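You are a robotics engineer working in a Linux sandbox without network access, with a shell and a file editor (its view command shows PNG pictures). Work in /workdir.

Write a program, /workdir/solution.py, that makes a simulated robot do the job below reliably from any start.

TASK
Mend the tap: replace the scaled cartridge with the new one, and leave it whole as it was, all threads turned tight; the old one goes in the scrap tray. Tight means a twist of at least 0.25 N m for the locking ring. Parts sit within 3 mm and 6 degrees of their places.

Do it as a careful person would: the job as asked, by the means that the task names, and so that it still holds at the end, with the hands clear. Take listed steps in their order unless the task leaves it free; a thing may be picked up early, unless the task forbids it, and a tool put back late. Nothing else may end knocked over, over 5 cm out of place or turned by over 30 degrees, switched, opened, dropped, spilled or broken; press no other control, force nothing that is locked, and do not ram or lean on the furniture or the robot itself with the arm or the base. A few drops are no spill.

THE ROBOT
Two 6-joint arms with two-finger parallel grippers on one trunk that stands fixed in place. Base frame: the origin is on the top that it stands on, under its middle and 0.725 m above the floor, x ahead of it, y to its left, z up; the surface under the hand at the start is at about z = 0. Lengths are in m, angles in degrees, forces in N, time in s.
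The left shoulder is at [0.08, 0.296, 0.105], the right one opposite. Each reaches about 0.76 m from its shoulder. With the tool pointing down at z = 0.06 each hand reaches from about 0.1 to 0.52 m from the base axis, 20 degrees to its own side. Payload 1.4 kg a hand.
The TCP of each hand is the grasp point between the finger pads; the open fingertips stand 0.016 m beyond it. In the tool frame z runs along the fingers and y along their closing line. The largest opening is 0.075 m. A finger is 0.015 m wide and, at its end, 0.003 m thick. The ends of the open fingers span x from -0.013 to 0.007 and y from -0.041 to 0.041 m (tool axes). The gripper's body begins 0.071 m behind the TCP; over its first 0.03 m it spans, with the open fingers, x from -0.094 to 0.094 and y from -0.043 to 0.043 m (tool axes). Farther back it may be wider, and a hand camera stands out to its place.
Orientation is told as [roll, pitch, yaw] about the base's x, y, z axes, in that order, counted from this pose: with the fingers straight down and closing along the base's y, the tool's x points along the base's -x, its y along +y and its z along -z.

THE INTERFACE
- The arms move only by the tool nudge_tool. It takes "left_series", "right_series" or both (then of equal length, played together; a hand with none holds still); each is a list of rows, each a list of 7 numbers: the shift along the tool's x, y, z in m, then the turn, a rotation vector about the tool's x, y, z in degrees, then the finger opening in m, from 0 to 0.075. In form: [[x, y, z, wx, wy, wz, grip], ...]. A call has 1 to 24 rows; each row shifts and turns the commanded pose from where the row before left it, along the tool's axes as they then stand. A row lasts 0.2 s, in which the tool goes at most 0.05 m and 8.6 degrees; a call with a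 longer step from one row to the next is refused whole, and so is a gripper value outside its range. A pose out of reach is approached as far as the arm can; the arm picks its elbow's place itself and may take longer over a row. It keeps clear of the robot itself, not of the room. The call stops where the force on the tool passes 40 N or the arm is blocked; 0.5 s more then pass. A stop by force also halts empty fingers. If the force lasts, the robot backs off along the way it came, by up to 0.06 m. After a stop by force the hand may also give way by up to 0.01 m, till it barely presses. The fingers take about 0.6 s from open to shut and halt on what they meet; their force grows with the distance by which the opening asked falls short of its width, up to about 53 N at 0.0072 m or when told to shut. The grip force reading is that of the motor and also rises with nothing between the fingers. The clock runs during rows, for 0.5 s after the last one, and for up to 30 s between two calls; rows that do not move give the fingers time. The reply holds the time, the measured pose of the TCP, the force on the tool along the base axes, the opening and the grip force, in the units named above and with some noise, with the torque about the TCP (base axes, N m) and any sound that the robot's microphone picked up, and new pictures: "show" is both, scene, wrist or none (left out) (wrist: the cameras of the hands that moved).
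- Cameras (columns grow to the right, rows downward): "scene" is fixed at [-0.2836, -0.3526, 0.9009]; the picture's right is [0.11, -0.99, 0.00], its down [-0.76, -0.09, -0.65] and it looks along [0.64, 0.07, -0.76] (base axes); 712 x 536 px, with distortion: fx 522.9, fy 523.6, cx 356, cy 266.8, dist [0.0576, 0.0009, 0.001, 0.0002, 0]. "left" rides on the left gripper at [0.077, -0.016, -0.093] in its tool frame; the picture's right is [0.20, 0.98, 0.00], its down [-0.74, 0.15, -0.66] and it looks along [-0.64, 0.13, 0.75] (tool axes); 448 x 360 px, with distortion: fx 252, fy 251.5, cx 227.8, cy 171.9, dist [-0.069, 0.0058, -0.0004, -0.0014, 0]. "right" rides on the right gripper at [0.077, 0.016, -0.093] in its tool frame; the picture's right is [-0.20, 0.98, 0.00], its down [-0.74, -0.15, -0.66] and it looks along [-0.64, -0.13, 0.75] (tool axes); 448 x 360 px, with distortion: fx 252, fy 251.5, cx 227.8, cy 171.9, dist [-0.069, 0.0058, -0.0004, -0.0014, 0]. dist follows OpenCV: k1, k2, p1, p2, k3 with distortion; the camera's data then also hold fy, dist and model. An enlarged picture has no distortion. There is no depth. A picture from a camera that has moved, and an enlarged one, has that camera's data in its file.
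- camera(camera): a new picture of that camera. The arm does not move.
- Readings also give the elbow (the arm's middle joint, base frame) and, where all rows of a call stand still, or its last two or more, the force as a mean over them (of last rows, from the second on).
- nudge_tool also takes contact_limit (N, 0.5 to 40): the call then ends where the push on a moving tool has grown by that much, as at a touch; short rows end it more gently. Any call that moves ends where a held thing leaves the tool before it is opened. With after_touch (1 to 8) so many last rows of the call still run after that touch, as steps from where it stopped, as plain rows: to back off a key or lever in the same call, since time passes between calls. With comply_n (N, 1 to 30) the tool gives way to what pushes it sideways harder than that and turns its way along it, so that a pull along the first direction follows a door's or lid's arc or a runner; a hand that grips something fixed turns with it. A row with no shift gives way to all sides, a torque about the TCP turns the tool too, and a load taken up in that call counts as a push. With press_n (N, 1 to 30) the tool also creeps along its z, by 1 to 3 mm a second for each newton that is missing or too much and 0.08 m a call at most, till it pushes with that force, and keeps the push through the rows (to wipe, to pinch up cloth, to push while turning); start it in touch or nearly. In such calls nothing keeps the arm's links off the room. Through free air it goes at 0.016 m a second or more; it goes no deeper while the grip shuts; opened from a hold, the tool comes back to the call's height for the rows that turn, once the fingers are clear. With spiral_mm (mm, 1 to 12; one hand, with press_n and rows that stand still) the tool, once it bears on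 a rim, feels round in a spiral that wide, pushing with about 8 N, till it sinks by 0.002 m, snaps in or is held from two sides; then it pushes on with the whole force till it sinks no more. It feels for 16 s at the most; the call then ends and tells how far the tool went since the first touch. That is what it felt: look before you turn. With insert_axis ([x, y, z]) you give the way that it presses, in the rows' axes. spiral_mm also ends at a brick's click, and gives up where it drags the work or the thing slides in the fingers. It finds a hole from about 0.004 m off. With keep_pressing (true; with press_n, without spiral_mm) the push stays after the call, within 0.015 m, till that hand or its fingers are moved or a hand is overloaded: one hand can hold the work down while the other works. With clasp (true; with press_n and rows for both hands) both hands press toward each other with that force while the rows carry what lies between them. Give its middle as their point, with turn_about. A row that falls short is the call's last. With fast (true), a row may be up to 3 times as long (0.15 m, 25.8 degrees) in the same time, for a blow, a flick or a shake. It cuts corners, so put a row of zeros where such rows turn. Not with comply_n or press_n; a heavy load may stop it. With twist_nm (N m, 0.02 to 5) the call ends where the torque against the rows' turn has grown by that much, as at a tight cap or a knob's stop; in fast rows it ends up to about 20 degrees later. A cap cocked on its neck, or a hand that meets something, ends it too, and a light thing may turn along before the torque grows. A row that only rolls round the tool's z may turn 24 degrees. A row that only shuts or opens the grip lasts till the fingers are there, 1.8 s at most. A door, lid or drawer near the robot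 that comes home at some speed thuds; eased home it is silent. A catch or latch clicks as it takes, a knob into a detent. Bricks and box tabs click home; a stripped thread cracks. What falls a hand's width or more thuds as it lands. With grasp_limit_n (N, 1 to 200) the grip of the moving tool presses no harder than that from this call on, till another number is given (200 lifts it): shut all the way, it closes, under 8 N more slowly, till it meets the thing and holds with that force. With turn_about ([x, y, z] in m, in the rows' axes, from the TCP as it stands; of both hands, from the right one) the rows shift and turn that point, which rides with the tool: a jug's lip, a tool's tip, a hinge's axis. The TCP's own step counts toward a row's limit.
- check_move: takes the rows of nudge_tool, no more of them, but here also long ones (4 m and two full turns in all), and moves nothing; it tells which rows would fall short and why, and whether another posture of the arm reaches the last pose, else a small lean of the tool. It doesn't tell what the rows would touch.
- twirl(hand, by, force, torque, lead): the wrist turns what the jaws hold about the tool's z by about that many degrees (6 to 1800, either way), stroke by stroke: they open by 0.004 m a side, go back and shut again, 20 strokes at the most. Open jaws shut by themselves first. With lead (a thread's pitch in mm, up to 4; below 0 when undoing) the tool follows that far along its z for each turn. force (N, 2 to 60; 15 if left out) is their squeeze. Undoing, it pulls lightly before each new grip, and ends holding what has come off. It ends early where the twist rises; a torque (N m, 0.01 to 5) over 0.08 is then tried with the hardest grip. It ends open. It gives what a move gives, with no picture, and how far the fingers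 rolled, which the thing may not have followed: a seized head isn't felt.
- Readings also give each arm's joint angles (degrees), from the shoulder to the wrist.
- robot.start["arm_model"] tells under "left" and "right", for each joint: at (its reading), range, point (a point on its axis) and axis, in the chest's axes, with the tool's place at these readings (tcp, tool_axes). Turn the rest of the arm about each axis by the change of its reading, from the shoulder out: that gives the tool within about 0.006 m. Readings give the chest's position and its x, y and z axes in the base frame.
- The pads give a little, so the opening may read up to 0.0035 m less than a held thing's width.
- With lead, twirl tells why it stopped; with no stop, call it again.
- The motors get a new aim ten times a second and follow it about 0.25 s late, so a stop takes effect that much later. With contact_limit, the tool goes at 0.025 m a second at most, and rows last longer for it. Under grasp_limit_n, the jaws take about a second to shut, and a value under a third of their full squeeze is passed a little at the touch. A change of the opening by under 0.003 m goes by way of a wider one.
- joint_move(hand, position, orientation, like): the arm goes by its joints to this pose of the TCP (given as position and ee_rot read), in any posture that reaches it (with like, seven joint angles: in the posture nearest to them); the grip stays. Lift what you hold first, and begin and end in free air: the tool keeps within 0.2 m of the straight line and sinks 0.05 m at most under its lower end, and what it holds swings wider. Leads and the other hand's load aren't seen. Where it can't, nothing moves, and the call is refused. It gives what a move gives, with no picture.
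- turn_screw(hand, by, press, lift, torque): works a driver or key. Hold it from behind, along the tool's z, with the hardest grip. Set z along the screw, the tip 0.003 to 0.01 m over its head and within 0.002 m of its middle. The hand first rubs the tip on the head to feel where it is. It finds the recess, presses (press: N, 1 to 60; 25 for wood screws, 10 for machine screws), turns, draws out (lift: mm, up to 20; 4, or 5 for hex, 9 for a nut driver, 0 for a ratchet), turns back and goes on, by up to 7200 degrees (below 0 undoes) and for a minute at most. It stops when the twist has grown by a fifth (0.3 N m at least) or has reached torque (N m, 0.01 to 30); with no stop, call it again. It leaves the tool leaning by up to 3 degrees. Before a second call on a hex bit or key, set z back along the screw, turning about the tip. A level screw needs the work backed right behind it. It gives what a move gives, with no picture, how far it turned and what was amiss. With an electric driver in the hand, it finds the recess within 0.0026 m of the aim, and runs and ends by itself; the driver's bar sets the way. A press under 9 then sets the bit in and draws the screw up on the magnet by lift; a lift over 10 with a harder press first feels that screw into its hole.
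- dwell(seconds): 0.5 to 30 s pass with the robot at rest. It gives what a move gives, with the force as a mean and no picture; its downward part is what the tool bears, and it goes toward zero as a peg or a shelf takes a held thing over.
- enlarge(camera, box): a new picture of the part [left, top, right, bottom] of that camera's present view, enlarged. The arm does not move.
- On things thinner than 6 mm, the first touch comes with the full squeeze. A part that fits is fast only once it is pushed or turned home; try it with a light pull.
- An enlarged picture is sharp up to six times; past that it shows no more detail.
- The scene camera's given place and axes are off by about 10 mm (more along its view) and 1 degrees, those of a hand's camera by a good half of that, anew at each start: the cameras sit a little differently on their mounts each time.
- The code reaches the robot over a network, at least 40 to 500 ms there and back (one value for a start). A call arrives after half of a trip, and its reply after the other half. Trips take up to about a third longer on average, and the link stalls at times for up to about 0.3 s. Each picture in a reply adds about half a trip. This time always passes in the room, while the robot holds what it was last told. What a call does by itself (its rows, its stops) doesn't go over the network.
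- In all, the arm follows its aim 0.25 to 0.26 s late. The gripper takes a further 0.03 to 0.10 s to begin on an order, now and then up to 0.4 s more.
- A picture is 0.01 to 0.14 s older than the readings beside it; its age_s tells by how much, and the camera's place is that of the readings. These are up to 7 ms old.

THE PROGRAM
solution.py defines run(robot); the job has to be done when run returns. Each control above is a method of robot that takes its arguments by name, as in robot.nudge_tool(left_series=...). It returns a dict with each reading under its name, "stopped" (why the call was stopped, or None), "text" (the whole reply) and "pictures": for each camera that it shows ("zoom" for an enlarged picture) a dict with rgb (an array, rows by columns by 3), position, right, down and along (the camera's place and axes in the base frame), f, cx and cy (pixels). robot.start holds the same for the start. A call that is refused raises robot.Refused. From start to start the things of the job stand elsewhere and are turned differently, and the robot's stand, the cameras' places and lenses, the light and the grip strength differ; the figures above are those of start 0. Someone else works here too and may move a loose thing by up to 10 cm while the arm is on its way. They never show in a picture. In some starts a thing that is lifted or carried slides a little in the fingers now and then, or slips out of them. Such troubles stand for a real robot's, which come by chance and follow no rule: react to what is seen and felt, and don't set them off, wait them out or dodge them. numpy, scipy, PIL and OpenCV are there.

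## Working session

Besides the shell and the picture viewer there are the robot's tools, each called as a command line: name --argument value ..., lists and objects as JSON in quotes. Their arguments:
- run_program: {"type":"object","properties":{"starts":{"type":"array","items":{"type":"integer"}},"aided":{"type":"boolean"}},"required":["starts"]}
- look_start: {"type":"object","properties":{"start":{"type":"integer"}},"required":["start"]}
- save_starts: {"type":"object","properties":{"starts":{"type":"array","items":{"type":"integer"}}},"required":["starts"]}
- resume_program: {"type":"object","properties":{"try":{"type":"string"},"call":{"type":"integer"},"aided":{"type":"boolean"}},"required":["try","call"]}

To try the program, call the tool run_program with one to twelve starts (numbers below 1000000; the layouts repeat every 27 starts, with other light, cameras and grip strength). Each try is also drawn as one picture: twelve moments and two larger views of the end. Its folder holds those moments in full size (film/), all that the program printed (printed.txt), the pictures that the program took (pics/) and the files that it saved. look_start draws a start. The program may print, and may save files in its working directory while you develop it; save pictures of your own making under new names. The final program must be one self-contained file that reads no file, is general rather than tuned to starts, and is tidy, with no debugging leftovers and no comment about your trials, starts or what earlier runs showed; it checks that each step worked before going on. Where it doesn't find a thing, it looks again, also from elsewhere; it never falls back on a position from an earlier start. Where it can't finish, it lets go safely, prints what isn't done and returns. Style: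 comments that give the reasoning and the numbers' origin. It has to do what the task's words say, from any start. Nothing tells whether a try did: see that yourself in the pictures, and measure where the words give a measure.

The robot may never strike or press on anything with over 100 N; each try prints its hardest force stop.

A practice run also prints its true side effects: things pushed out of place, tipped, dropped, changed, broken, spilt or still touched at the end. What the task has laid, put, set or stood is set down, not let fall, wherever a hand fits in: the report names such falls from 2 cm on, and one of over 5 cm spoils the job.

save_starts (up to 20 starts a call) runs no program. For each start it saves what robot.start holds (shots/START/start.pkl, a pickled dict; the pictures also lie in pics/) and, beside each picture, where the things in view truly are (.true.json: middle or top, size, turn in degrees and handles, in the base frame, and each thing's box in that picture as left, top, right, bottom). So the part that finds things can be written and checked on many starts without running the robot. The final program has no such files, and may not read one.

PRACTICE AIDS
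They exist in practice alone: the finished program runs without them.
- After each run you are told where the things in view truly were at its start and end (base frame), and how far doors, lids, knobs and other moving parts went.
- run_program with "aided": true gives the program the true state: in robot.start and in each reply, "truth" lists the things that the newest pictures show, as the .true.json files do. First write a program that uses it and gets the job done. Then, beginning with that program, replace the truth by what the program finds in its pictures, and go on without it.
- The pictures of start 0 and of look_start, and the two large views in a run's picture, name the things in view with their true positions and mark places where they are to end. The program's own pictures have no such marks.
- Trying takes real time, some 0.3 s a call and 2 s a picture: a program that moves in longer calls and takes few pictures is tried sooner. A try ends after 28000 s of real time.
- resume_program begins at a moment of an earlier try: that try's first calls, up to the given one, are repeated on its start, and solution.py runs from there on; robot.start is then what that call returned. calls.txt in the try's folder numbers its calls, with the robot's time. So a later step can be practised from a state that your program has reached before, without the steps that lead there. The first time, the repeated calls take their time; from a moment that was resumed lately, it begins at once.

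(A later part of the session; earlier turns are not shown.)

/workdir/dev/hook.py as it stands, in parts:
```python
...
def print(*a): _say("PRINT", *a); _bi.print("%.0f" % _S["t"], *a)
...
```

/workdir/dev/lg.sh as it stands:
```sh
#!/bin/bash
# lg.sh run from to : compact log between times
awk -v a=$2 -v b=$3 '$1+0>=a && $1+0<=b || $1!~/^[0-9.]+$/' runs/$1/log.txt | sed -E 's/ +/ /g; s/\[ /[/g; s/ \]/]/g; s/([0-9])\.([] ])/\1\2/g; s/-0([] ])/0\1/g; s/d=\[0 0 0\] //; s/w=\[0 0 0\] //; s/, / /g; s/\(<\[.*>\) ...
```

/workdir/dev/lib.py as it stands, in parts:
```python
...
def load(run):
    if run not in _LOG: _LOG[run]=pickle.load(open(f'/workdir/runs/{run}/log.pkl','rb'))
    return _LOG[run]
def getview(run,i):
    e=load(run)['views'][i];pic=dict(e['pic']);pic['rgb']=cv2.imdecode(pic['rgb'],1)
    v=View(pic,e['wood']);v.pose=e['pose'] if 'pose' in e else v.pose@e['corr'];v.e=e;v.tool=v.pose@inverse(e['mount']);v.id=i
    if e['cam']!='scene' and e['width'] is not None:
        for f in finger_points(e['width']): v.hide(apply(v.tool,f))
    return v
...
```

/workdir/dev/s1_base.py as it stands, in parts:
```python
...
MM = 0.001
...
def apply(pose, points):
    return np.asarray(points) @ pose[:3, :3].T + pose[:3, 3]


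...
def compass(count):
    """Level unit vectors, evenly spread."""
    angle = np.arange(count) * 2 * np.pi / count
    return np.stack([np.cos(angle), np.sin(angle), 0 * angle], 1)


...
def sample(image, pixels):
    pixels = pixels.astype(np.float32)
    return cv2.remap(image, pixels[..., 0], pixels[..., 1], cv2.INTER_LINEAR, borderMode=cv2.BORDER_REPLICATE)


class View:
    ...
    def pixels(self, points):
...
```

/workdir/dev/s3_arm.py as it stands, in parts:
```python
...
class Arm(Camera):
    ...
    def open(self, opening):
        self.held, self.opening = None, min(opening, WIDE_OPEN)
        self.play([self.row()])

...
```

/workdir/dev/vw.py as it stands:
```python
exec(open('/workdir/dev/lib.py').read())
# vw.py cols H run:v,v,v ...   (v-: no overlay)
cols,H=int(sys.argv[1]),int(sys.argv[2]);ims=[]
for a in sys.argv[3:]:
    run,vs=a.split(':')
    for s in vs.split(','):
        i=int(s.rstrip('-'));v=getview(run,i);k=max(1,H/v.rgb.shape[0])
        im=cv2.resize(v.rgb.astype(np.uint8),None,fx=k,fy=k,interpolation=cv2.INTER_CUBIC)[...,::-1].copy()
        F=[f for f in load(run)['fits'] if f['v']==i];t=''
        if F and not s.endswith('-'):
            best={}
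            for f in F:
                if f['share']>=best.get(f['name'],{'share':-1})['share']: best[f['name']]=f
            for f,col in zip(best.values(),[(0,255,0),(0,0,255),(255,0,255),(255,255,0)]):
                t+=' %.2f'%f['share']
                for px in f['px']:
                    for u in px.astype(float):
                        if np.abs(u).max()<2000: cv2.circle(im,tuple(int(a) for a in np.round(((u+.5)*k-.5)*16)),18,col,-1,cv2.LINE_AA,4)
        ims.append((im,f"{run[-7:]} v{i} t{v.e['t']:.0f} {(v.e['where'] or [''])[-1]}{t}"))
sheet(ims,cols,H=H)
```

```bash
cd /workdir; dev/lg.sh 019_start147 562 1600 140 | grep -v -E "seek|settled|CALIBRATE|^ ?[0-9.]+ = 0$" | head -120
```

```text
 562.1 #367 l 5r d=[0.1 0 -26.8] g=0 -> p=[134.8 167.2 139.6] e=[0.7 2.5 -61.8] F=[0.2 0.9 -3.7] Tz=-0.05 o=42.9 heard: pop
 562.1 fit v116 handle 0.74/64 [0.2 0.6 0.6][0.1 -0.1 0.7] -> <[134.9 167.7 119.2][2.2 -1.4 43.7]>
 562.1 PARK left (left)
 562.1 FREE_SPOT (left) handle ()
 562.1 = [305 185 0]
 562.1 SET_DOWN left [305 185 0] wood
 567.2 #370 l 11r d=[-108 111.6 -4.2] w=[-6.9 -12.4 -36] g=0 -> p=[254.5 207.2 167.1] e=[0.2 -11.4 -25.2] F=[0.4 0.3 1.4] Tz=-0.01 o=14.1 he
 567.2 PRINT Trouble: the handle slipped.
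 567.2 RECOVER handle
 569.4 #371 l 5r g=0 -> p=[253.5 207.5 165.9] e=[0.0 -11.2 -25.0] F=[0.6 0.1 0.5] Tz=-0.02 o=0.0
 570.9 #372 l 1r g=58 -> p=[253.6 207.7 165.9] e=[0.0 -11.2 -24.9] F=[0.1 -0.4 0.1] Tz=0.02 o=58.1
 572.3 #373 l 2r g=58 -> p=[253.6 207.7 165.9] e=[0.0 -11.2 -24.9] F=[-0.6 0.5 0.0] Tz=0.01 o=58.1
 572.3 HOVER left [133.5 173 3.6]
 575.4 #375 l 8r d=[99.9 -107.5 -19.1] w=[7.3 1.2 34.2] g=58 -> p=[120.5 193.6 165.1] e=[0.1 -10.2 -60.3] F=[1.0 -1.1 -0.1] Tz=-0.03 o=58.1
 575.4 SEE_ON_TAP handle
 575.4 STRIP handle
 575.4 FETCH left handle .
 575.4 LOCATE left handle
 575.4 HOVER left [253.5 207.5 0] 0
 586.6 #379 l 8r d=[-25.2 109 4.1] w=[-7.1 0.2 -34] g=58 -> p=[200.8 235.4 164.5] e=[0.3 -9.9 -25.0] F=[0.4 -1.0 1.1] Tz=0.02 o=58.1
 586.6 SEE_LOOSE left handle 0.33
 586.6 SEARCH handle 0.33
 586.6 SEE_LOOSE scene handle 0.33
 586.6 LOOKOUT left 0 0
 711.7 #396 l 6r d=[-20.3 77.4 2.9] w=[-4.9 -4.1 -24.5] g=58 -> p=[236.7 301.1 165.4] e=[0.0 -13.5 0.3] F=[-1.5 -0.3 -1.6] Tz=0.02 o=58.1
 711.7 SEE_LOOSE left handle 0.33
 711.7 SEE_LOOSE scene handle 0.33
 711.7 LOOKOUT left -35 0
 820.6 #413 l 7r d=[3.6 -110.8 -0.3] w=[7.3 -0.5 34.5] g=58 -> p=[207.4 196.5 165.4] e=[-0.1 -14.0 -36.0] F=[2.1 -0.8 1.4] Tz=-0.08 o=58.1
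 820.6 SEE_LOOSE left handle 0.33
 820.6 SEE_LOOSE scene handle 0.33
 820.6 LOOKOUT left 40 0
 935.4 #430 l 12r d=[17.4 235 -2.9] w=[-15.9 0.1 -74.3] g=58 -> p=[195.8 416.7 164.3] e=[0.0 -13.7 40.6] F=[0.1 0.2 -0.2] Tz=0.01 o=58.1
 935.4 SEE_LOOSE left handle 0.33
 935.4 SEE_LOOSE scene handle 0.33
 935.4 LOOKOUT left -70 0
1048.9 #447 l 16r d=[22.2 -346.5 -5.5] w=[23 -0.3 108.2] g=58 -> p=[119.9 128.2 164.8] e=[0.5 -13.6 -70.5] F=[1.2 -0.8 1.6] Tz=-0.01 o=58.1
1048.9 SEE_LOOSE left handle 0.33
1048.9 SEE_LOOSE scene handle 0.33
1048.9 LOOKOUT left -25 -100
1152.0 #464 l 15r d=[95.2 84.8 -1.6] w=[-6.8 8.3 55.5] g=58 -> p=[221.8 224.8 164.4] e=[14.0 1.7 -124.2] F=[0.7 -0.3 1.1] Tz=0.05 o=58.1
1152.0 SEE_LOOSE left handle 0.33
1152.0 SEE_LOOSE scene handle 0.33
1152.0 LOOKOUT left 25 100
1257.9 #481 l 24r d=[45.1 74.4 -0.5] w=[-2.9 2.9 -178.4] g=58 -> p=[239.3 335.3 166] e=[-8.3 -9.6 54.6] F=[2.1 0.0 2.3] Tz=-0.03 o=58.1
1260.8 #482 l 10r d=[-39.3 15.8 -0.1] w=[1.1 -2.3 -69.8] g=58 -> p=[224.7 378 166.1] e=[-14.4 2.2 124.3] F=[1.6 0.7 1.4] Tz=0.01 o=58.1
1260.8 SEE_LOOSE left handle 0.33
1260.8 = 0.65
1260.8 HOVER left [143 301.6 0] 0
1272.8 #486 l 19r d=[112.2 -37.4 -11.7] w=[0.3 5.1 122.9] g=58 -> p=[181.9 301.5 164.9] e=[-0.3 -10.4 1.5] F=[1.7 -0.3 0.8] Tz=-0.04 o=58.1
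1272.8 SEE_LOOSE left handle 0.33
1272.8 SEARCH handle 0.33
1272.8 SEE_LOOSE scene handle 0.33
1272.8 LOOKOUT left 0 0
1373.5 #503 l 3r d=[-56.8 -1.5 11.3] w=[0 -3.6 1.5] g=58 -> p=[234.8 299.8 163.1] e=[0.0 -13.5 0.0] F=[-2.4 -0.1 -2.3] Tz=0.02 o=58.1
1373.5 SEE_LOOSE left handle 0.33
1373.5 SEE_LOOSE scene handle 0.33
1373.5 LOOKOUT left -35 0
1468.5 #520 l 7r d=[1.2 -109.5 -2] w=[7.3 -0.5 34.2] g=58 -> p=[210.1 196.3 166.7] e=[0.2 -13.9 -35.6] F=[1.8 -0.3 1.3] Tz=-0.01 o=58.1
1468.5 SEE_LOOSE left handle 0.33
1468.5 SEE_LOOSE scene handle 0.33
1468.5 = 0.4881
1468.5 HOVER left [143.4 306.4 0] 70
1529.7 #532 l 17r d=[-35.6 154 -12] w=[-6.3 -2.4 -109.1] g=58 -> p=[181.6 308.9 163.8] e=[-11.5 -4.6 75.4] F=[1.1 -1.0 1.6] Tz=0.04 o=58.1
1529.7 SEE_LOOSE left handle 0.33
1529.7 = 0.8367
1529.7 CHOOSE left handle <[144.8 305.3 4.3][0.5 2.8 -18.6]> 
1529.7 #535 check left hand would fall short: row 2 5 6 7 8 9 10 11 12 (row 2: joint 4 at its end (1 is at the shoulder); short by 0.007 m a
1529.7 #536 check left hand would fall short: row 1 3 6 7 10 (row 1: joint 4 at its end (1 is at the shoulder); short by 0.025 m and 2.0 deg
1529.7 #537 check left hand would fall short: row 9 10 11 12 13 14 15 16 17 18 (row 9: joint 4 at its end (1 is at the shoulder); short by 
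1529.7 #538 check left hand would fall short: row 1 2 3 4 5 6 7 8 9 10 11 (row 1: joint 4 at its end (1 is at the shoulder); short by 0.02
1529.7 #539 check left hand would fall short: row 1 4 5 6 9 (row 1: joint 4 at its end (1 is at the shoulder); short by 0.025 m and 2.0 degr
1529.7 #540 check left hand would fall short: row 1 2 3 4 5 6 7 8 9 10 11 (row 1: joint 4 at its end (1 is at the shoulder); short by 0.02
1529.7 #541 check left hand would fall short: row 1 5 6 9 (row 1: joint 4 at its end (1 is at the shoulder); short by 0.025 m and 2.0 degree
1529.7 #542 check left hand would fall short: row 10 11 12 13 14 15 16 17 18 19 (row 10: joint 4 at its end (1 is at the shoulder); short b
1529.7 #543 check left hand would fall short: row 1 2 3 4 5 6 7 8 9 10 11 (row 1: joint 4 at its end (1 is at the shoulder); short by 0.02
1529.7 #544 check left hand would fall short: row 1 3 6 7 10 (row 1: joint 4 at its end (1 is at the shoulder); short by 0.025 m and 2.0 deg
1529.7 #545 check left hand would fall short: row 2 5 6 7 8 9 10 11 12 (row 2: joint 4 at its end (1 is at the shoulder); short by 0.007 m a
1529.7 #546 check left hand would fall short: row 2 4 5 6 7 8 9 10 11 12 (row 2: joint 4 at its end (1 is at the shoulder); short by 0.007 
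1529.7 #547 check left hand would fall short: row 9 10 11 12 13 14 15 16 17 18 (row 9: joint 4 at its end (1 is at the shoulder); short by 
1529.7 #548 check left hand would fall short: row 1 2 3 4 5 6 7 8 9 10 11 (row 1: joint 4 at its end (1 is at the shoulder); short by 0.02
1529.7 #549 check left hand would fall short: row 2 5 6 7 8 9 10 11 12 13 (row 2: joint 4 at its end (1 is at the shoulder); short by 0.007
1529.7 #550 check left hand would fall short: row 1 (row 1: joint 4 at its end (1 is at the shoulder); short by 0.025 m and 2.0 degrees; no 
1529.7 #551 check left hand would fall short: row 1 2 3 4 5 6 7 8 9 10 11 (row 1: joint 4 at its end (1 is at the shoulder); short by 0.02
1529.7 #552 check left hand would fall short: row 2 5 6 7 8 9 10 11 12 (row 2: joint 4 at its end (1 is at the shoulder); short by 0.007 m a
1529.7 #553 check left hand would fall short: row 1 3 6 7 10 (row 1: joint 4 at its end (1 is at the shoulder); short by 0.025 m and 2.0 deg
1529.7 #554 check left hand would fall short: row 9 10 11 12 13 14 15 16 17 18 (row 9: joint 4 at its end (1 is at the shoulder); short by 
1529.7 #555 check left hand would fall short: row 2 5 6 7 8 9 10 11 12 (row 2: joint 4 at its end (1 is at the shoulder); short by 0.007 m a
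1529.7 #556 check left hand would fall short: row 1 3 6 7 (row 1: joint 4 at its end (1 is at the shoulder); short by 0.025 m and 2.0 degree
1529.7 #557 check left hand would fall short: row 9 10 11 12 13 14 15 16 17 18 (row 9: joint 4 at its end (1 is at the shoulder); short by 
1529.7 #558 check left hand would fall short: row 1 2 3 4 5 6 7 8 9 10 11 (row 1: joint 4 at its end (1 is at the shoulder); short by 0.02
1529.7 #559 check left hand would fall short: row 1 4 5 6 (row 1: joint 4 at its end (1 is at the shoulder); short by 0.025 m and 2.0 degree
1529.7 #560 check left hand would fall short: row 1 2 3 4 5 6 7 8 9 10 11 (row 1: joint 4 at its end (1 is at the shoulder); short by 0.02
1529.7 #561 check left hand would fall short: row 1 5 6 (row 1: joint 4 at its end (1 is at the shoulder); short by 0.025 m and 2.0 degrees;
1529.7 #562 check left hand would fall short: row 10 11 12 13 14 15 16 17 18 19 (row 10: joint 4 at its end (1 is at the shoulder); short b
1529.7 #563 check left hand would fall short: row 1 2 3 4 5 6 7 8 9 10 11 (row 1: joint 4 at its end (1 is at the shoulder); short by 0.02
1529.7 #564 check left hand would fall short: row 1 3 6 7 (row 1: joint 4 at its end (1 is at the shoulder); short by 0.025 m and 2.0 degree
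1529.7 #565 check left hand would fall short: row 2 5 6 7 8 9 10 11 12 (row 2: joint 4 at its end (1 is at the shoulder); short by 0.007 m a
1529.7 #566 check left hand would fall short: row 2 4 5 6 7 8 9 10 11 12 (row 2: joint 4 at its end (1 is at the shoulder); short by 0.007 
1529.7 #567 check left hand would fall short: row 9 10 11 12 13 14 15 16 17 18 (row 9: joint 4 at its end (1 is at the shoulder); short by 
1529.7 #568 check left hand would fall short: row 1 2 3 4 5 6 7 8 9 10 11 (row 1: joint 4 at its end (1 is at the shoulder); short by 0.02
1529.7 #569 check left hand would fall short: row 2 5 6 7 8 9 10 11 12 13 (row 2: joint 4 at its end (1 is at the shoulder); short by 0.007
1529.7 #570 check left hand would fall short: row 1 (row 1: joint 4 at its end (1 is at the shoulder); short by 0.025 m and 2.0 degrees; no 
1529.7 #571 check left hand would fall short: row 1 2 3 4 5 6 7 8 9 10 11 (row 1: joint 4 at its end (1 is at the shoulder); short by 0.02
1529.7 #572 check left hand would fall short: row 2 5 6 7 8 9 10 11 12 (row 2: joint 4 at its end (1 is at the shoulder); short by 0.007 m a
1529.7 #573 check left hand would fall short: row 1 3 6 7 (row 1: joint 4 at its end (1 is at the shoulder); short by 0.025 m and 2.0 degree
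1529.7 #574 check left hand would fall short: row 9 10 11 12 13 14 15 16 17 18 (row 9: joint 4 at its end (1 is at the shoulder); short by 
1529.7 CHOOSE left handle <[144.8 305.3 4.3][0.5 2.8 -18.6]> (<[14.1 0 16.9][144 -18.7 -113.9]>,<[11 0 19.1][153.4 -14.5 -116.6]>,<[7.5 0 20
1529.7 #575 check left hand would fall short: row 2 5 6 7 8 9 10 11 12 (row 2: joint 4 at its end (1 is at the shoulder); short by 0.007 m a
1529.7 #576 check left hand would fall short: row 1 3 6 7 10 (row 1: joint 4 at its end (1 is at the shoulder); short by 0.025 m and 2.0 deg
1529.7 #577 check left hand would fall short: row 9 10 11 12 13 14 15 16 17 18 (row 9: joint 4 at its end (1 is at the shoulder); short by 
1529.7 #578 check left hand would fall short: row 1 2 3 4 5 6 7 8 9 10 11 (row 1: joint 4 at its end (1 is at the shoulder); short by 0.02
1529.7 #579 check left hand would fall short: row 1 4 5 6 9 (row 1: joint 4 at its end (1 is at the shoulder); short by 0.025 m and 2.0 degr
1529.7 #580 check left hand would fall short: row 1 2 3 4 5 6 7 8 9 10 11 (row 1: joint 4 at its end (1 is at the shoulder); short by 0.02
1529.7 #581 check left hand would fall short: row 1 5 6 9 (row 1: joint 4 at its end (1 is at the shoulder); short by 0.025 m and 2.0 degree
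1529.7 #582 check left hand would fall short: row 10 11 12 13 14 15 16 17 18 19 (row 10: joint 4 at its end (1 is at the shoulder); short b
1529.7 #583 check left hand would fall short: row 1 2 3 4 5 6 7 8 9 10 11 (row 1: joint 4 at its end (1 is at the shoulder); short by 0.02
1529.7 #584 check left hand would fall short: row 1 3 6 7 10 (row 1: joint 4 at its end (1 is at the shoulder); short by 0.025 m and 2.0 deg
1529.7 #585 check left hand would fall short: row 2 5 6 7 8 9 10 11 12 (row 2: joint 4 at its end (1 is at the shoulder); short by 0.007 m a
1529.7 #586 check left hand would fall short: row 2 4 5 6 7 8 9 10 11 12 (row 2: joint 4 at its end (1 is at the shoulder); short by 0.007 
```

```bash
cd /workdir; grep -E "seek v[0-9]+ handle 0\.[5-9]" runs/019_start147/log.txt | awk '$1>1200 && $1<5000' | sed -E 's/ +/ /g; s/moved .*->//' | cut -c1-110 | head -40
```

```text
1260.8 seek v216 handle 0.69/34  <[144.9 301.7 1. ][ -1.2 1.6 -46. ]>
1260.8 seek v216 handle 0.65/52  <[144.1 301.5 21.7][-176.5 -3.1 129.2]>
1468.5 seek v250 handle 0.61/23  <[174.4 96.5 16.6][126.9 -82. 101.7]>
1468.5 seek v251 handle 0.78/21  <[123.7 53.4 26. ][ 76.9 -84.5 117.2]>
1529.7 seek v260 handle 0.84/41  <[144.8 305.3 4.3][ 0.5 2.8 -18.6]>
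1590.4 seek v263 handle 0.69/55  <[168.3 321.2 23.2][-179.6 0.5 131.4]>
1606.9 seek v274 handle 0.55/44  <[142.4 305.6 20.3][-179.1 1.2 131. ]>
1667.1 seek v281 handle 0.51/36  <[653. 247.7 25.3][178. 2.3 -47.5]>
1716.5 seek v290 handle 0.57/37  <[750.2 396.5 23.3][ 93.9 81.9 -141. ]>
1911.0 seek v318 handle 0.82/41  <[593.2 -16.1 30.9][ 98.5 -79.5 -39.6]>
2012.0 seek v334 handle 0.50/23  <[ 81.1 549.8 -10.5][ -2.7 1.2 -53.1]>
2012.0 seek v335 handle 0.51/24  <[ 87.3 541.2 1.7][ -1.9 -1.8 -52. ]>
2224.3 seek v366 handle 0.69/34  <[142.2 211. 34.6][ 57.7 -79.2 -103.8]>
2224.3 seek v367 handle 0.62/33  <[36.1 27.3 31.7][106. 79.1 74.1]>
2337.1 seek v377 handle 0.58/31  <[140.7 300.5 -5.1][ -0.4 2.9 -48.7]>
2337.1 seek v377 handle 0.63/52  <[144. 301.2 22.3][-176.7 -3.2 129.1]>
2353.1 seek v379 handle 0.87/26  <[153. 322.9 2.9][ -2.6 -0.4 -119.9]>
2353.1 seek v380 handle 0.90/26  <[152.2 323.8 7.2][ -1.9 -1.8 -143.9]>
2554.8 seek v411 handle 0.68/25  <[173.2 101.8 26.1][125.5 -81.9 100.3]>
2554.8 seek v412 handle 0.81/22  <[123.6 53.3 25.4][ 76.9 -84.4 117.4]>
2665.5 seek v427 handle 0.51/23  <[ 87.4 533.9 6.2][ -3. -1. -52.]>
2665.5 seek v435 handle 0.57/48  <[146.7 310.4 14.9][-179.3 0.5 130.9]>
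2725.6 seek v437 handle 0.90/18  <[147.4 315.3 -2.7][0.6 2.6 0. ]>
2725.6 seek v438 handle 0.50/8  <[139.2 516.1 11.6][ 2.1 -1.3 162. ]>
2921.2 seek v470 handle 0.87/20  <[125.5 46. 14.9][ 91.2 -84.6 97.5]>
2921.2 seek v477 handle 0.52/43  <[141.2 304.3 21.9][-179. 1.8 130.9]>
2981.6 seek v487 handle 0.50/42  <[146.2 310. 15.4][-179.4 0.7 131.2]>
3194.3 seek v512 handle 0.64/21  <[122. 54.8 32.3][108.6 78.5 97.5]>
3257.1 seek v521 handle 0.71/39  <[145.6 305.9 1.9][ -1.3 2. -44.2]>
3257.1 seek v521 handle 0.74/46  <[146.3 308.2 17.6][-177.8 -1.4 129.4]>
3316.2 seek v523 handle 0.65/52  <[163.8 305.4 25.4][-179.2 0.9 131.5]>
3330.8 seek v529 handle 0.50/39  <[643.7 241.6 30.6][179.3 3.1 -46.1]>
3365.5 seek v535 handle 0.67/41  <[741. 469.5 30.7][109. -79.7 13.7]>
3365.5 seek v536 handle 0.87/45  <[804.6 481.1 13.6][ 71.1 79.9 -165.6]>
3674.7 seek v583 handle 0.55/26  <[ 80.3 550.1 -10.8][ -2.6 0.3 -52.9]>
3674.7 seek v585 handle 0.55/37  <[126.1 588. 15.4][61.7 82.5 68.3]>
3778.7 seek v596 handle 0.63/49  <[199.8 95.5 12.3][ 68.5 -82.9 155.2]>
3778.7 seek v597 handle 0.69/40  <[191. 103.9 28.5][ 62.9 -83. 161.2]>
3878.9 seek v614 handle 0.58/41  <[136.5 114.2 13.8][ 178.1 2.1 -144.5]>
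3878.9 seek v617 handle 0.71/40  <[137.9 207.9 25.4][ 60.3 -79.2 -107. ]>
```

```bash
cd /workdir; python3 dev/vw.py 4 300 019_start147:260,263,259,217,216,377,521,125; grep -E "seek v(7[0-4][0-9]) handle 0\.[4-9]" runs/019_start147/log.txt | sed -E 's/ +/ /g; s/moved .*->//' | cut -c1-110 | tail -14
```

```text
4632.8 seek v723 handle 0.43/26  <[169.2 329.7 4.7][ -0.1 2.3 -50.1]>
4632.8 seek v723 handle 0.40/23  <[ 83.7 267.9 12.4][179. 1.1 -49.6]>
4745.6 seek v735 handle 0.65/31  <[144.9 301.7 1.8][ -1.6 2. -45.6]>
4745.6 seek v735 handle 0.65/52  <[144.2 301.4 22.7][-176.7 -3. 129.3]>
4758.8 seek v737 handle 0.67/46  <[145.2 307.3 2.2][ -1.1 1.9 -46.2]>
4758.8 seek v737 handle 0.72/49  <[145.9 309.9 17.7][-178.5 -1.3 129.2]>
4791.3 seek v738 handle 0.55/55  <[151. 308.3 8.1][ -1.4 1.9 -51.6]>
4793.7 seek v739 handle 0.50/50  <[150.5 309.4 8.6][ -1.5 1.8 -52.9]>
4796.3 seek v740 handle 0.61/46  <[151. 309.1 8.3][ -1.4 1.9 -50. ]>
4799.9 seek v741 handle 0.68/43  <[151.7 308.3 8.8][ -1.3 1.8 -46.3]>
4802.2 seek v742 handle 0.74/46  <[151.3 308. 8.8][ -1.4 1.8 -46.4]>
4807.1 seek v743 handle 0.67/29  <[153.2 308.2 30.3][ -1.9 1.4 -53.4]>
4813.7 seek v745 handle 0.60/28  <[312.7 181.4 147.3][ 36.1 -9.3 -102.6]>
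4817.7 seek v746 handle 0.41/28  <[316.2 181.1 30.5][ 20.4 -1.6 -106.3]>
```

View /tmp/m.png

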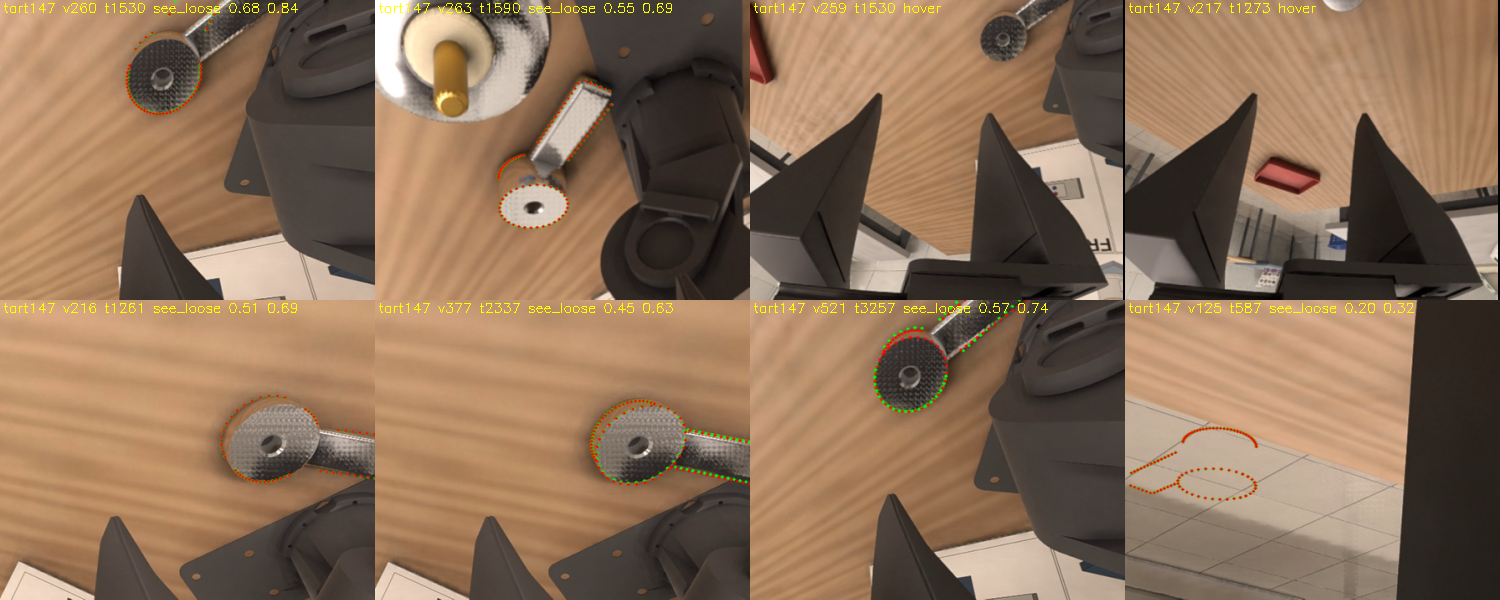

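```bash
cd /workdir; sed -n 1,262p dev/s2_fit.py
```

```text
# ---------------------------------------------------------------------------- outlines
# An outline is a function of the camera's place, in the thing's own frame, and gives a list
# of Edges. Its sizes are in millimetres.

class Edges:
    """Points on an edge, with the edge's direction and its outward side at each."""

    def __init__(self, points, along, outward, kind, seen=True):
        self.points, self.kind = points, kind
        self.along = np.broadcast_to(along, points.shape)
        self.outward = np.broadcast_to(outward, points.shape)
        self.seen = np.broadcast_to(seen, len(points)).copy()


def corner(eye, points, out, face, kind, bevel=0.0, sharp=False):
    """Where an upright wall meets a level face that looks up (1) or down (-1).

    A sharp corner shows if either of the two is in sight. Any other one shows only against
    the background, where the rays graze it.
    """
    along, diagonal = np.cross(UP, out), out + face * UP
    rays = eye - points + bevel * diagonal
    normals = unit(np.cross(rays, along))
    normals *= np.sign((normals * diagonal).sum(1))[:, None]
    wall, lid = (rays * out).sum(1) > 0, rays[:, 2] * face > 0
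    return Edges(eye - rays + bevel * normals, along, normals, kind, wall | lid if sharp else wall ^ lid)


def side(eye, start, end, low, high, bevel, kind, count):
    """The upper and the lower edge of a slab's side, which runs anticlockwise from start to end."""
    points = np.linspace([*start, 0], [*end, 0], count + 2)[1:-1]
    out = np.cross(unit(points[-1] - points[0]), UP)
    return [corner(eye, points + UP * z, out, face, kind, bevel) for z, face in ((low, -1), (high, 1))]


def rim(eye, radius, z, face, kind, count, bevel=0.0, sharp=False, at=(0, 0)):
    """The upper (1) or lower (-1) rim of an upright cylinder."""
    out = compass(count)
    return corner(eye, out * radius + [*at, z], out, face, kind, bevel, sharp)


def circle(eye, radius, z, face, kind, count, at=(0, 0)):
    """A circle on a level face: a hole, a dot or the foot of a neck."""
    out = compass(count)
    return Edges(out * radius + [*at, z], np.cross(UP, out), out, kind, (eye[2] - z) * face > 0)


def flanks(eye, radius, low, high, kind, count):
    """The two straight edges of an upright cylinder."""
    distance = length(eye[:2])
    angle = np.arctan2(eye[1], eye[0]) + np.arccos(min(1, radius / distance)) * np.repeat([-1, 1], count)
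    out = np.stack([np.cos(angle), np.sin(angle), 0 * angle], 1)
    heights = np.tile(np.linspace(low, high, count), 2)
    return Edges(out * radius + np.outer(heights, UP), UP, out, kind, distance > radius)


def behind_post(edges, eye, radius, low, high):
    """Mark as unseen what an upright cylinder on the axis hides."""
    for edge in edges:
        points, ray = edge.points, eye - edge.points
        span = np.sort((np.array([low, high]) - points[:, 2:]) / (ray[:, 2:] + 1e-9), 1)
        first, last = np.maximum(span[:, 0], 0), np.minimum(span[:, 1], 1)
        nearest = -(points[:, :2] * ray[:, :2]).sum(1) / (length(ray[:, :2]) ** 2 + 1e-9)
        gap = length((points + np.clip(nearest, first, last)[:, None] * ray)[:, :2])
        edge.seen &= (first >= last) | (gap > radius)
    return edges


def behind_box(edges, eye, low, high):
    """Mark as unseen what a box with these corners hides."""
    for edge in edges:
        span = np.sort((np.array([low, high])[:, None] - edge.points) / (eye - edge.points + 1e-9), 0)
        edge.seen &= np.maximum(span[0].max(1), 0) >= np.minimum(span[1].min(1), 1)
    return edges


def placed(outline, eye, pose):
    """The edges of a thing that has this pose on another."""
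    axes, at = pose[:3, :3], place(pose) / MM
    return [Edges(edge.points @ axes.T + at, edge.along @ axes.T, edge.outward @ axes.T, edge.kind, edge.seen)
            for edge in outline((eye - at) @ axes)]


def stem_outline(eye):
    return [flanks(eye, 4.42, 48, 63, "any", 6), rim(eye, 4.42, 65.8, 1, "any", 16, 2.5)]


def neck_outline(eye):
    neck = [rim(eye, 12, 46, 1, "bright", 32, 1.1), flanks(eye, 12, 41, 44, "bright", 2)]
    return behind_post(neck, eye, 5.5, 46.1, 67) + behind_post(stem_outline(eye), eye, 11.5, 36, 45.5)


def cartridge_outline(eye, body, collar, foot):
    edges = [rim(eye, 17.5, foot, -1, body, 48), flanks(eye, 17.5, 9, 33, body, 10),
             rim(eye, 17.5, 35.4, 1, body, 48, 1.1), circle(eye, 12, 35.4, 1, collar, 32)]
    behind_post(behind_post(edges, eye, 11.9, 35.5, 47), eye, 5.5, 46, 67)
    return edges + behind_post(neck_outline(eye), eye, 17.5, 0, 35)


def new_cartridge_outline(eye):
    return cartridge_outline(eye, "blue", "not blue", 7.35)  # the blue begins over a white foot


def old_cartridge_outline(eye):
    return cartridge_outline(eye, "any", "bright", 0)


def bore_outline(eye, radius, depth):
    """A cup as seen from below: its bore, and through that the hole in its top."""
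    hole = circle(eye, 13, depth, -1, "any", 32)
    hole.seen &= apart(hole.points + (eye - hole.points) * depth / (depth - eye[2] + 1e-9), (0, 0)) < radius - 1
    return [circle(eye, radius, 0, -1, "any", 40), hole]


def ring_outline(eye):
    return [rim(eye, 25, 26, 1, "any", 64, sharp=True), rim(eye, 25, 0, -1, "any", 64, sharp=True),
            flanks(eye, 25, 2, 23, "any", 6), circle(eye, 13, 26, 1, "any", 40), *bore_outline(eye, 22.65, 23.4)]


def dome_outline(eye):
    return [rim(eye, 28.5, 33.15, 1, "any", 64, 4.15), rim(eye, 28.5, 0, -1, "any", 64, sharp=True),
            flanks(eye, 28.5, 2, 29, "any", 6), circle(eye, 13, 35.4, 1, "any", 40), *bore_outline(eye, 25.9, 32)]


def handle_outline(eye):
    """The hub, the lever along -y, and the blue and the red dot on it."""
    hub = [rim(eye, 21.35, 24.8, 1, "any", 64, 1.5), rim(eye, 22, 0, -1, "any", 32, sharp=True)]
    edges = behind_box(hub, eye, (-13, -79, 16), (13, -14, 26))
    corners = [(-10.8, -26), (-10.8, -77.85), (10.8, -77.85), (10.8, -26)]
    for start, end, count in zip(corners, corners[1:], (14, 6, 14)):
        edges += behind_post(side(eye, start, end, 17.3, 25.5, 3, "any", count), eye, 22, 0, 25)
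    return edges + [circle(eye, 3, 25.9, 1, kind, 16, (x, -62.85)) for x, kind in ((5, "blue"), (-5, "red"))]


def plate_outline(eye):
    """The blue plate, its two lugs along x and their bolts, as far as the tap's body leaves them in view."""
    edges = []
    for sign in (1, -1):
        for start, end, top, count in (((45, -45), (45, -14), 6, 10), ((45, 14), (45, 45), 6, 10),
                                       ((45, 45), (-45, 45), 6, 30), ((49, -12.15), (67.45, -12.15), 3.8, 7),
                                       ((67.45, -12.15), (67.45, 12.15), 3.8, 8), ((67.45, 12.15), (49, 12.15), 3.8, 7)):
            edges += side(eye, sign * np.array(start), sign * np.array(end), 0, top, 1.3, "blue", count)
        edges.append(rim(eye, 4.5, 6.8, 1, "bright", 12, at=(sign * 57.3, 0)))
    behind_box(edges, eye, (-43, -43, 0), (43, 43, 6))
    behind_box(edges, eye, (-19, -103, 18), (19, 0, 54))  # the spout
    return behind_post(edges, eye, 32, 0, 62)


# One finger, going round from its inner root over the tip to its outer root; y counts from the pad.
FINGER = np.array([[-26.2, 0.4, -10.5], [-5.1, -0.1, 13.4], [5.6, 0.2, 14.2],
                   [6.5, 2.6, 13.9], [6.6, 7.5, -13.5], [6.7, 19.9, -43.6]])


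def fingers_outline(eye, opening):
    edges = []
    for sign in (-1, 1):
        corners = (FINGER + [0, opening / MM / 2, 0]) * [1, sign, 1]
        for start, end, count in zip(corners, corners[1:], (14, 5, 2, 10, 10)):
            points, along = np.linspace(start, end, count + 2)[1:-1], unit(end - start)
            edges.append(Edges(points, along, unit(-sign * np.cross(points - eye, along)), "dark"))
    return edges


def finger_points(opening):
    """The corners of the two fingers up to their roots, in the tool's frame."""
    corners = np.vstack([FINGER, [[7, 35, -70], [-40, 0, -45]]]) * MM + [0, opening / 2, 0]
    return corners, corners * [1, -1, 1]


# The gripper's body, as the robot's description gives it, in points too close for the stem to pass between.
BODY = np.array([[x, y, z] for x in np.linspace(-0.094, 0.094, 21) for y in np.linspace(-0.043, 0.043, 10)
                 for z in (-0.071, -0.086, -0.101) if z == -0.071 or abs(x) == 0.094 or abs(y) == 0.043])


def hand_points(opening):
    """Points on the fingers and on the gripper's body, in the tool's frame."""
    fingers = finger_points(opening)
    midway = [(corners + np.roll(corners, 1, 0))[[1, 4, 5]] / 2 for corners in fingers]
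    return np.vstack([*fingers, *midway, BODY])


# ---------------------------------------------------------------------------- fitting

def project(view, outline, pose):
    """For each kind of edge: its points that are in sight, their pixels and their outward normals."""
    edges = outline(apply(inverse(pose), view.eye) / MM)
    for kind in sorted({edge.kind for edge in edges if edge.seen.any()}):
        points, along, outward = (MM * np.concatenate([getattr(edge, name)[edge.seen] for edge in edges
                                                       if edge.kind == kind])
                                  for name in ("points", "along", "outward"))
        pixels, ahead, outside = (view.pixels(apply(pose, points + 0.1 * step)) for step in (0, along, outward))
        normals = unit(ahead - pixels + 1e-9)[:, ::-1] * [1, -1]
        yield kind, points, pixels, normals * np.sign((normals * (outside - pixels)).sum(1))[:, None]


def nearest_rise(image, pixels, normals, reach):
    """How far along each normal the image rises most, near ones preferred, and how steeply."""
    steps = np.arange(-np.ceil(reach) - 4, np.ceil(reach) + 5)
    lines = pixels[:, None] + steps[None, :, None] * normals[:, None]
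    across = (normals[:, ::-1] * [1, -1])[:, None]
    profile = sum(sample(image, lines + k * across) for k in (-1.5, 0, 1.5)) / 3
    slope = ndimage.gaussian_filter1d(profile, 1.0, axis=1, order=1)
    if slope.ndim == 3:
        slope = length(slope)
    worth = slope * np.exp(-0.5 * (steps / (1.2 * reach)) ** 2) * (np.abs(steps) <= reach)
    worth *= slope >= ndimage.maximum_filter1d(slope, 3, axis=1)
    line, best = np.arange(len(pixels)), np.clip(np.argmax(worth, 1), 1, len(steps) - 2)
    before, peak, after = (slope[line, best + k] for k in (-1, 0, 1))
    between = np.clip(0.5 * (before - after) / np.minimum(before - 2 * peak + after, -1e-6), -1, 1)
    return steps[best] + between, worth[line, best]


def slide(view, outline, pose, offsets, cell):
    """How well an outline matches the picture at each of these offsets."""
    blur = max(1, round(0.6 * cell * view.scale(place(pose))))
    score, count = np.zeros(len(offsets)), 0
    for kind, points, pixels, normals in project(view, outline, pose):
        if kind == "any":
            x, y = normals.T
            normals = np.stack([x * x - y * y, 2 * x * y], 1)
        field = sample(view.edge_field(kind, blur), view.pixels(apply(pose, points) + offsets[:, None]))
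        score += np.minimum((field * normals).sum(2), 1).sum(1)
        count += len(points)
    return score / np.sqrt(count + 1)


def fit(view, outline, guess, play, reach=0.005, pivot=None):
    """Move an outline onto the edges in a picture.

    play is how far the guess may be off along and about the axes of the pivot (its own, if
    none is given). Returns the pose, and which share and number of the points in sight lie
    on an edge of the picture.
    """
    pivot = guess if pivot is None else pivot
    play, change = np.array(play, float), np.zeros(6)
    scale = view.scale(place(guess))

    def posed(change):
        step = change * play
        return pivot @ shift(*step[:3]) @ turn(*step[3:]) @ inverse(pivot) @ guess

    def misses(change):
        return ((view.pixels(apply(posed(change), points)) - targets) * normals).sum(1)

    for search in np.clip(np.geomspace(reach, 0.0007, 6) * scale, 1.5, 60):
        found = []
        for kind, points, pixels, normals in project(view, outline, posed(change)):
            offset, slope = nearest_rise(view.contrast(kind), pixels, normals, search)
            # The cameras' grain gives slopes of up to 1.5 grey levels a pixel.
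            weight = np.clip((slope - 1.5) / 3, 0, 1)
            keep = view.shows(pixels, 3)
            found.append([item[keep] for item in (points, pixels + offset[:, None] * normals, normals, weight)])
        points, targets, normals, weights = (np.concatenate(item) for item in zip(*found))
        if len(points) < 12:
            return guess, 0.0, 0
        for tolerance in np.maximum(0.5, search * np.array([0.6, 0.6, 0.25, 0.25, 0.25])):
            miss = misses(change)
            slopes = np.stack([(misses(change + 1e-3 * axis) - miss) / 1e-3 for axis in np.eye(6)], 1)
            # Wrong edges fade out; neighbouring points err alike, so four count as one.
            weight = weights / (1 + (miss / tolerance) ** 2) ** 2 / tolerance ** 2 / 4
```

```bash
cd /workdir; dev/lg.sh 019_start147 445 472 150 | grep -v -E "check|CHOOSE" | head -24; echo; dev/lg.sh 019_start143 370 404 150 | grep -E "seek|fit|gl30|PUT_ON|CHOOSE|check|PICK" | tail -12; for x in "143 160 176" "140 438 454" "155 350 368" "136 125 140"; do set -- $x; echo == $1; dev/lg.sh 019_start$1 $2 $3 150 | grep -E "seek" | tail -3; done
```

```text
 445.5 #292 l 9r d=[-54.3 110.9 -41.3] w=[-6.1 -12.2 -35.8] g=71 -> p=[248.7 211.7 166.2] e=[0.3 -10.0 -25.0] F=[-2.2 -1.0 -3.2] Tz=0.05 o=70.9
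 445.5 CALIBRATE
 445.5 SEE_LOOSE left handle 0.33
 445.5 seek v94 o 0.42/86 [-2.1 5.6 -8.8][0.4 -1.2 80.9] -> <[302.4 191.4 -7.7][1.4 -2.5 80.9]>
 445.5 seek v94 handle 0.62/63 [-1.1 -8.2 -9.9][-1.6 -0.9 0.4] -> <[310.1 189.5 -17.8][-0.3 -3.5 81.3]>
 445.5 seek v94 o 0.43/78 [-1.8 3.2 17.6][-56.5 79.3 -68.2] -> <[309.7 188 27.8][178.6 0.8 -100.3]>
 445.5 seek v94 handle 0.53/48 [0 0 0.2][0 -0.2 0] -> <[309.8 188 27.5][178.6 1 -100.4]>
 445.5 = 0.6238
 445.5 = <[0 0 22][180 0 75]>
 445.5 = <[0 0 22][180 0 75]>
 445.5 = <[0 0 22][180 0 75]>
 445.5 PICK_UP left handle <[0 0 22][180 0 75]>
 456.5 #298 l 1r g=59 -> p=[249.3 210.6 166.7] e=[0.3 -10.3 -25.2] F=[-1.3 1.0 -0.7] Tz=-0.03 o=59.3
 458.9 #299 l 7r d=[-49.2 1 143.7] w=[-3.4 10.9 -1.2] g=59 -> p=[311.1 186.8 36.3] e=[3.1 0.3 -23.8] F=[-2.0 1.6 0.4] Tz=-0.05 o=59.3
 458.9 TRACK_LOOSE left handle
 458.9 seek v95 handle 0.62/63 [-5.7 -9.2 6.7][-0.3 -0.3 -0.6] -> <[318.3 182.2 -11.5][-0.5 -3.8 80.6]>
 461.1 #301 l 1r d=[-8.6 -2.6 -3.7] w=[-0.7 0.2 0.6] g=59 -> p=[316.4 181.7 37.5] e=[3.4 0.6 -24.2] F=[-0.6 0.5 -0.6] Tz=-0.01 o=59.3
 461.1 settled pick_up tol 5.0 over -2.3 miss 2.9
 461.1 TRACK_LOOSE left handle
 461.1 seek v96 handle 0.60/62 [2.3 7.8 5.6][0.4 0 -0.1] -> <[310.9 185.3 -5.8][-0.1 -3.7 80.6]>
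 463.4 #303 l 1r d=[6.1 -0.8 7.4] w=[-0.3 0.2 0.2] g=59 -> p=[311.8 182.8 29.7] e=[3.8 1.1 -24.2] F=[-2.4 1.5 -0.5] Tz=-0.03 o=59.3
 463.4 settled pick_up tol 3.0 over -0.4 miss 1.7
 463.4 TRACK_LOOSE left handle
 463.4 seek v97 handle 0.57/59 [-0.8 5.1 5.8][0.5 0 0.7] -> <[305.7 185 -0.1][0.3 -3.8 81.2]>

 376.1 CHOOSE right handle <[303 -136.1 92.6][-4.4 -0.3 -44]> (<[0 0 22][-180 0 -105]>)
 376.1 PICK_UP right handle <[0 0 22][-180 0 -105]>
 387.9 seek v85 handle 0.63/69 [-3.5 8.9 12.4][0.5 -0.4 0.5] -> <[268.5 -469.7 -0.3][-3.3 0.4 -118.6]>
 389.9 seek v86 handle 0.66/67 [0.1 -1.7 1][-0.1 -0.2 0.1] -> <[267 -469 0.8][-3.4 0.2 -118.5]>
 392.8 seek v87 handle 0.56/59 [0 1.4 0.6][-0.2 0.3 -0.2] -> <[268.3 -469.7 1.3][-3.7 0.5 -118.7]>
 394.9 seek v88 handle 0.54/56 [0.8 0.8 0.4][-0.2 0.1 -0.7] -> <[268.7 -470.8 1.7][-3.9 0.5 -119.4]>
 398.0 seek v89 handle 0.50/52 [-0.3 -0.4 0.5][-0.2 0 0.1] -> <[268.5 -470.3 2.2][-4.1 0.6 -119.4]>
 400.5 #292 r 1r g=0 gl30 -> p=[269.8 -471.5 23.4] e=[-0.2 4.1 -44.6] F=[-0.5 0.2 0.4] Tz=0.0 o=43.0
 403.2 fit v90 handle 0.22/20 [0 -0.6 -1.4][-1.3 0.3 -0.4] -> <[268.3 -470.5 27.5][-5.6 1.2 -119.7]>
 403.2 seek v90 handle 0.41/36 [1.4 5.2 -3.7][19.5 -5.2 1.1] -> <[272.4 -474.5 24.7][15.2 -4.3 -118.7]>
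 403.2 PUT_ON handle
 403.2 CHOOSE right handle <[303 -136.1 92.6][-4.3 -0.6 -47]> (<[-5.8 0 24.1][-160.5 5.3 -105.6]>)
== 143
 163.9 seek v40 o 0.38/62 [-7.6 1.7 4.9][89 47.6 82.5] -> <[258.7 -475.4 34.4][-176.4 -0.2 64.3]>
 163.9 seek v40 handle 0.52/42 [-3 7.3 16.7][-0.6 -0.1 -0.1] -> <[263 -480.8 17.3][-177 -0.1 64.4]>
 175.9 seek v41 handle 0.35/35 [-3.1 7.6 2.7][0.4 0.4 -0.4] -> <[268.7 -479.9 -19.3][0.4 1.3 -116.1]>
== 140
 443.3 seek v133 handle 0.68/73 [0.4 0.7 -1.1][0.2 -0.3 0] -> <[329.9 -292 -5.1][-1.2 1.1 -74.4]>
 443.3 seek v133 o 0.38/61 [-4.8 4 18.8][60.7 70.6 51.3] -> <[337.7 -292.5 30.5][-179.9 -1.7 106.5]>
 443.3 seek v133 handle 0.48/39 [0.4 -4.4 -5.4][-1.5 1.4 0.9] -> <[333.5 -293.5 35.9][178.6 -3.1 105.6]>
== 155
 355.3 seek v81 handle 0.69/74 [0 0.3 -0.7][0.1 0.1 -0.1] -> <[336.2 -328.5 -0.7][1.1 1.4 -124.1]>
 355.3 seek v81 o 0.40/65 [-8.3 -2.7 25.7][95.7 42.4 86.8] -> <[342.5 -330 32.1][179.8 -0.4 56.3]>
 355.3 seek v81 handle 0.49/40 [0.8 0.9 2.6][-0.5 -0.8 0.3] -> <[343.7 -329.8 29.5][179.3 0.4 55.9]>
== 136
 133.7 seek v39 dome 0.83/96 [0 -0.1 -0.3][0 0.3 0.1] -> <[280.7 -444.3 -0.8][0.7 2.6 0.1]>
 138.3 seek v40 dome 0.72/82 [-8.8 4 3.4][-0.5 -0.3 0.1] -> <[272 -440.3 3][0.2 2.3 0.2]>
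 139.7 seek v41 dome 0.06/7 [-1.6 -1.1 4][0 0 0] -> <[270.6 -441.4 7][0.2 2.3 0.2]>
```

```bash
cd /workdir; cat dev/lib.py | head -40; python3 - <<'E'
import sys; sys.path.insert(0,"/workdir/dev")
from lib import *
import pickle
D=pickle.load(open("/workdir/runs/019_start147/log.pkl","rb"))
for vi in (216,263,521,737):
    v=getview("019_start147",vi); v=v[0] if isinstance(v,tuple) else v
    f=[f for f in D["fits"] if f["v"]==vi and f["name"].startswith("handle") and f["pose"][2,2]<-.9][-1]
    rs=np.arange(2,10,.25); g=v.rgb.mean(2)
    prof=np.array([sample(g, v.pixels(apply(f["pose"], compass(36)*r*MM))[None])[0] for r in rs])
    d=np.abs(np.diff(prof,axis=0)).mean(1); print(vi, [(float(r+.125),round(float(x),1)) for r,x in zip(rs,d) if x>d.max()*.6])
E
```

```text
import sys,pickle,glob,json,time
sys.path.insert(0,'/workdir/dev')
for f in ('s1_base','s2_fit'): exec(compile(open(f'/workdir/dev/{f}.py').read(),f,'exec'))
from layouts import layout
np.set_printoptions(precision=1,suppress=True,linewidth=220)
def draw(view,outline,pose,scale=1,im=None,col=(0,255,0)):
    if im is None: im=cv2.resize(view.rgb.astype(np.uint8),None,fx=scale,fy=scale,interpolation=cv2.INTER_CUBIC)[...,::-1].copy()
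    for k,p,px,n in project(view,outline,pose):
        for u in px[view.shows(px)]: cv2.circle(im,tuple(int(a) for a in np.round(((u+.5)*scale-.5)*16)),10,col,-1,cv2.LINE_AA,4)
    return im
def sheet(ims,cols,out='/tmp/m.png',H=300):
    o=[]
    for im in ims:
        t=None
        if isinstance(im,tuple): im,t=im
        W=int(H*1.25);s=min(H/im.shape[0],W/im.shape[1]);im=cv2.resize(im,None,fx=s,fy=s,interpolation=cv2.INTER_AREA if s<1 else cv2.INTER_CUBIC)
        c=np.zeros((H,W,3),np.uint8);c[:im.shape[0],:im.shape[1]]=im[:H,:W]
        if t: cv2.putText(c,t,(3,12),0,0.45,(0,255,255),1)
        o.append(c)
    while len(o)%cols: o.append(o[0]*0)
    cv2.imwrite(out,np.vstack([np.hstack(o[i:i+cols]) for i in range(0,len(o),cols)]))
def eul(T): return Rotation.from_matrix(T[:3,:3]).as_euler('xyz',degrees=True)
def calibrate(items,make,p0,reach=.0015,sig=3.,free=None,rounds=4):
    """items: (view,pose); make(p)->outline. Joint fit of p (and of the poses if free=play)."""
    from scipy.optimize import least_squares
    p=np.array(p0,float);poses=[T for v,T in items];N=len(p)
    for rd in range(rounds):
        rows=[];rhs=[]
        Hs=np.eye(N)/sig**2;gs=(p-p0)/sig**2;alle=[]
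        for k,(v,_) in enumerate(items):
            T=poses[k]
            if free is not None: T=poses[k]=fit(v,make(p),T,free,reach)[0]
            eye=apply(inverse(T),v.eye)/MM;E0=make(p)(eye);Es=[make(p+.01*d)(eye) for d in np.eye(N)]
            J=[];e=[];w=[];Jp=[]
            for j,ed in enumerate(E0):
                m=ed.seen
                if not m.any(): continue
                X=ed.points[m]*MM;px=v.pixels(apply(T,X));a=v.pixels(apply(T,X+1e-4*ed.along[m]));o=v.pixels(apply(T,X+1e-4*ed.outward[m]))
                n=unit(a-px+1e-9)[:,::-1]*[1,-1];n*=np.sign((n*(o-px)).sum(1))[:,None];sc=v.scale(apply(T,X.mean(0)))*MM
                off,sl=nearest_rise(v.contrast(ed.kind),px,n,max(1.5,reach/MM*sc*(1 if rd<rounds-1 else .6)))
216 [(3.875, 8.8), (4.125, 11.9), (4.375, 11.9), (4.625, 10.3), (6.125, 10.0), (6.375, 14.1), (6.625, 12.7), (6.875, 9.8)]
263 [(5.625, 10.9), (5.875, 13.1), (6.125, 14.4), (6.375, 15.4), (6.625, 14.9), (6.875, 12.8), (7.125, 10.3)]
521 [(6.625, 13.0), (6.875, 18.4), (7.125, 15.5)]
737 [(6.625, 15.8), (6.875, 20.7), (7.125, 16.2)]
```

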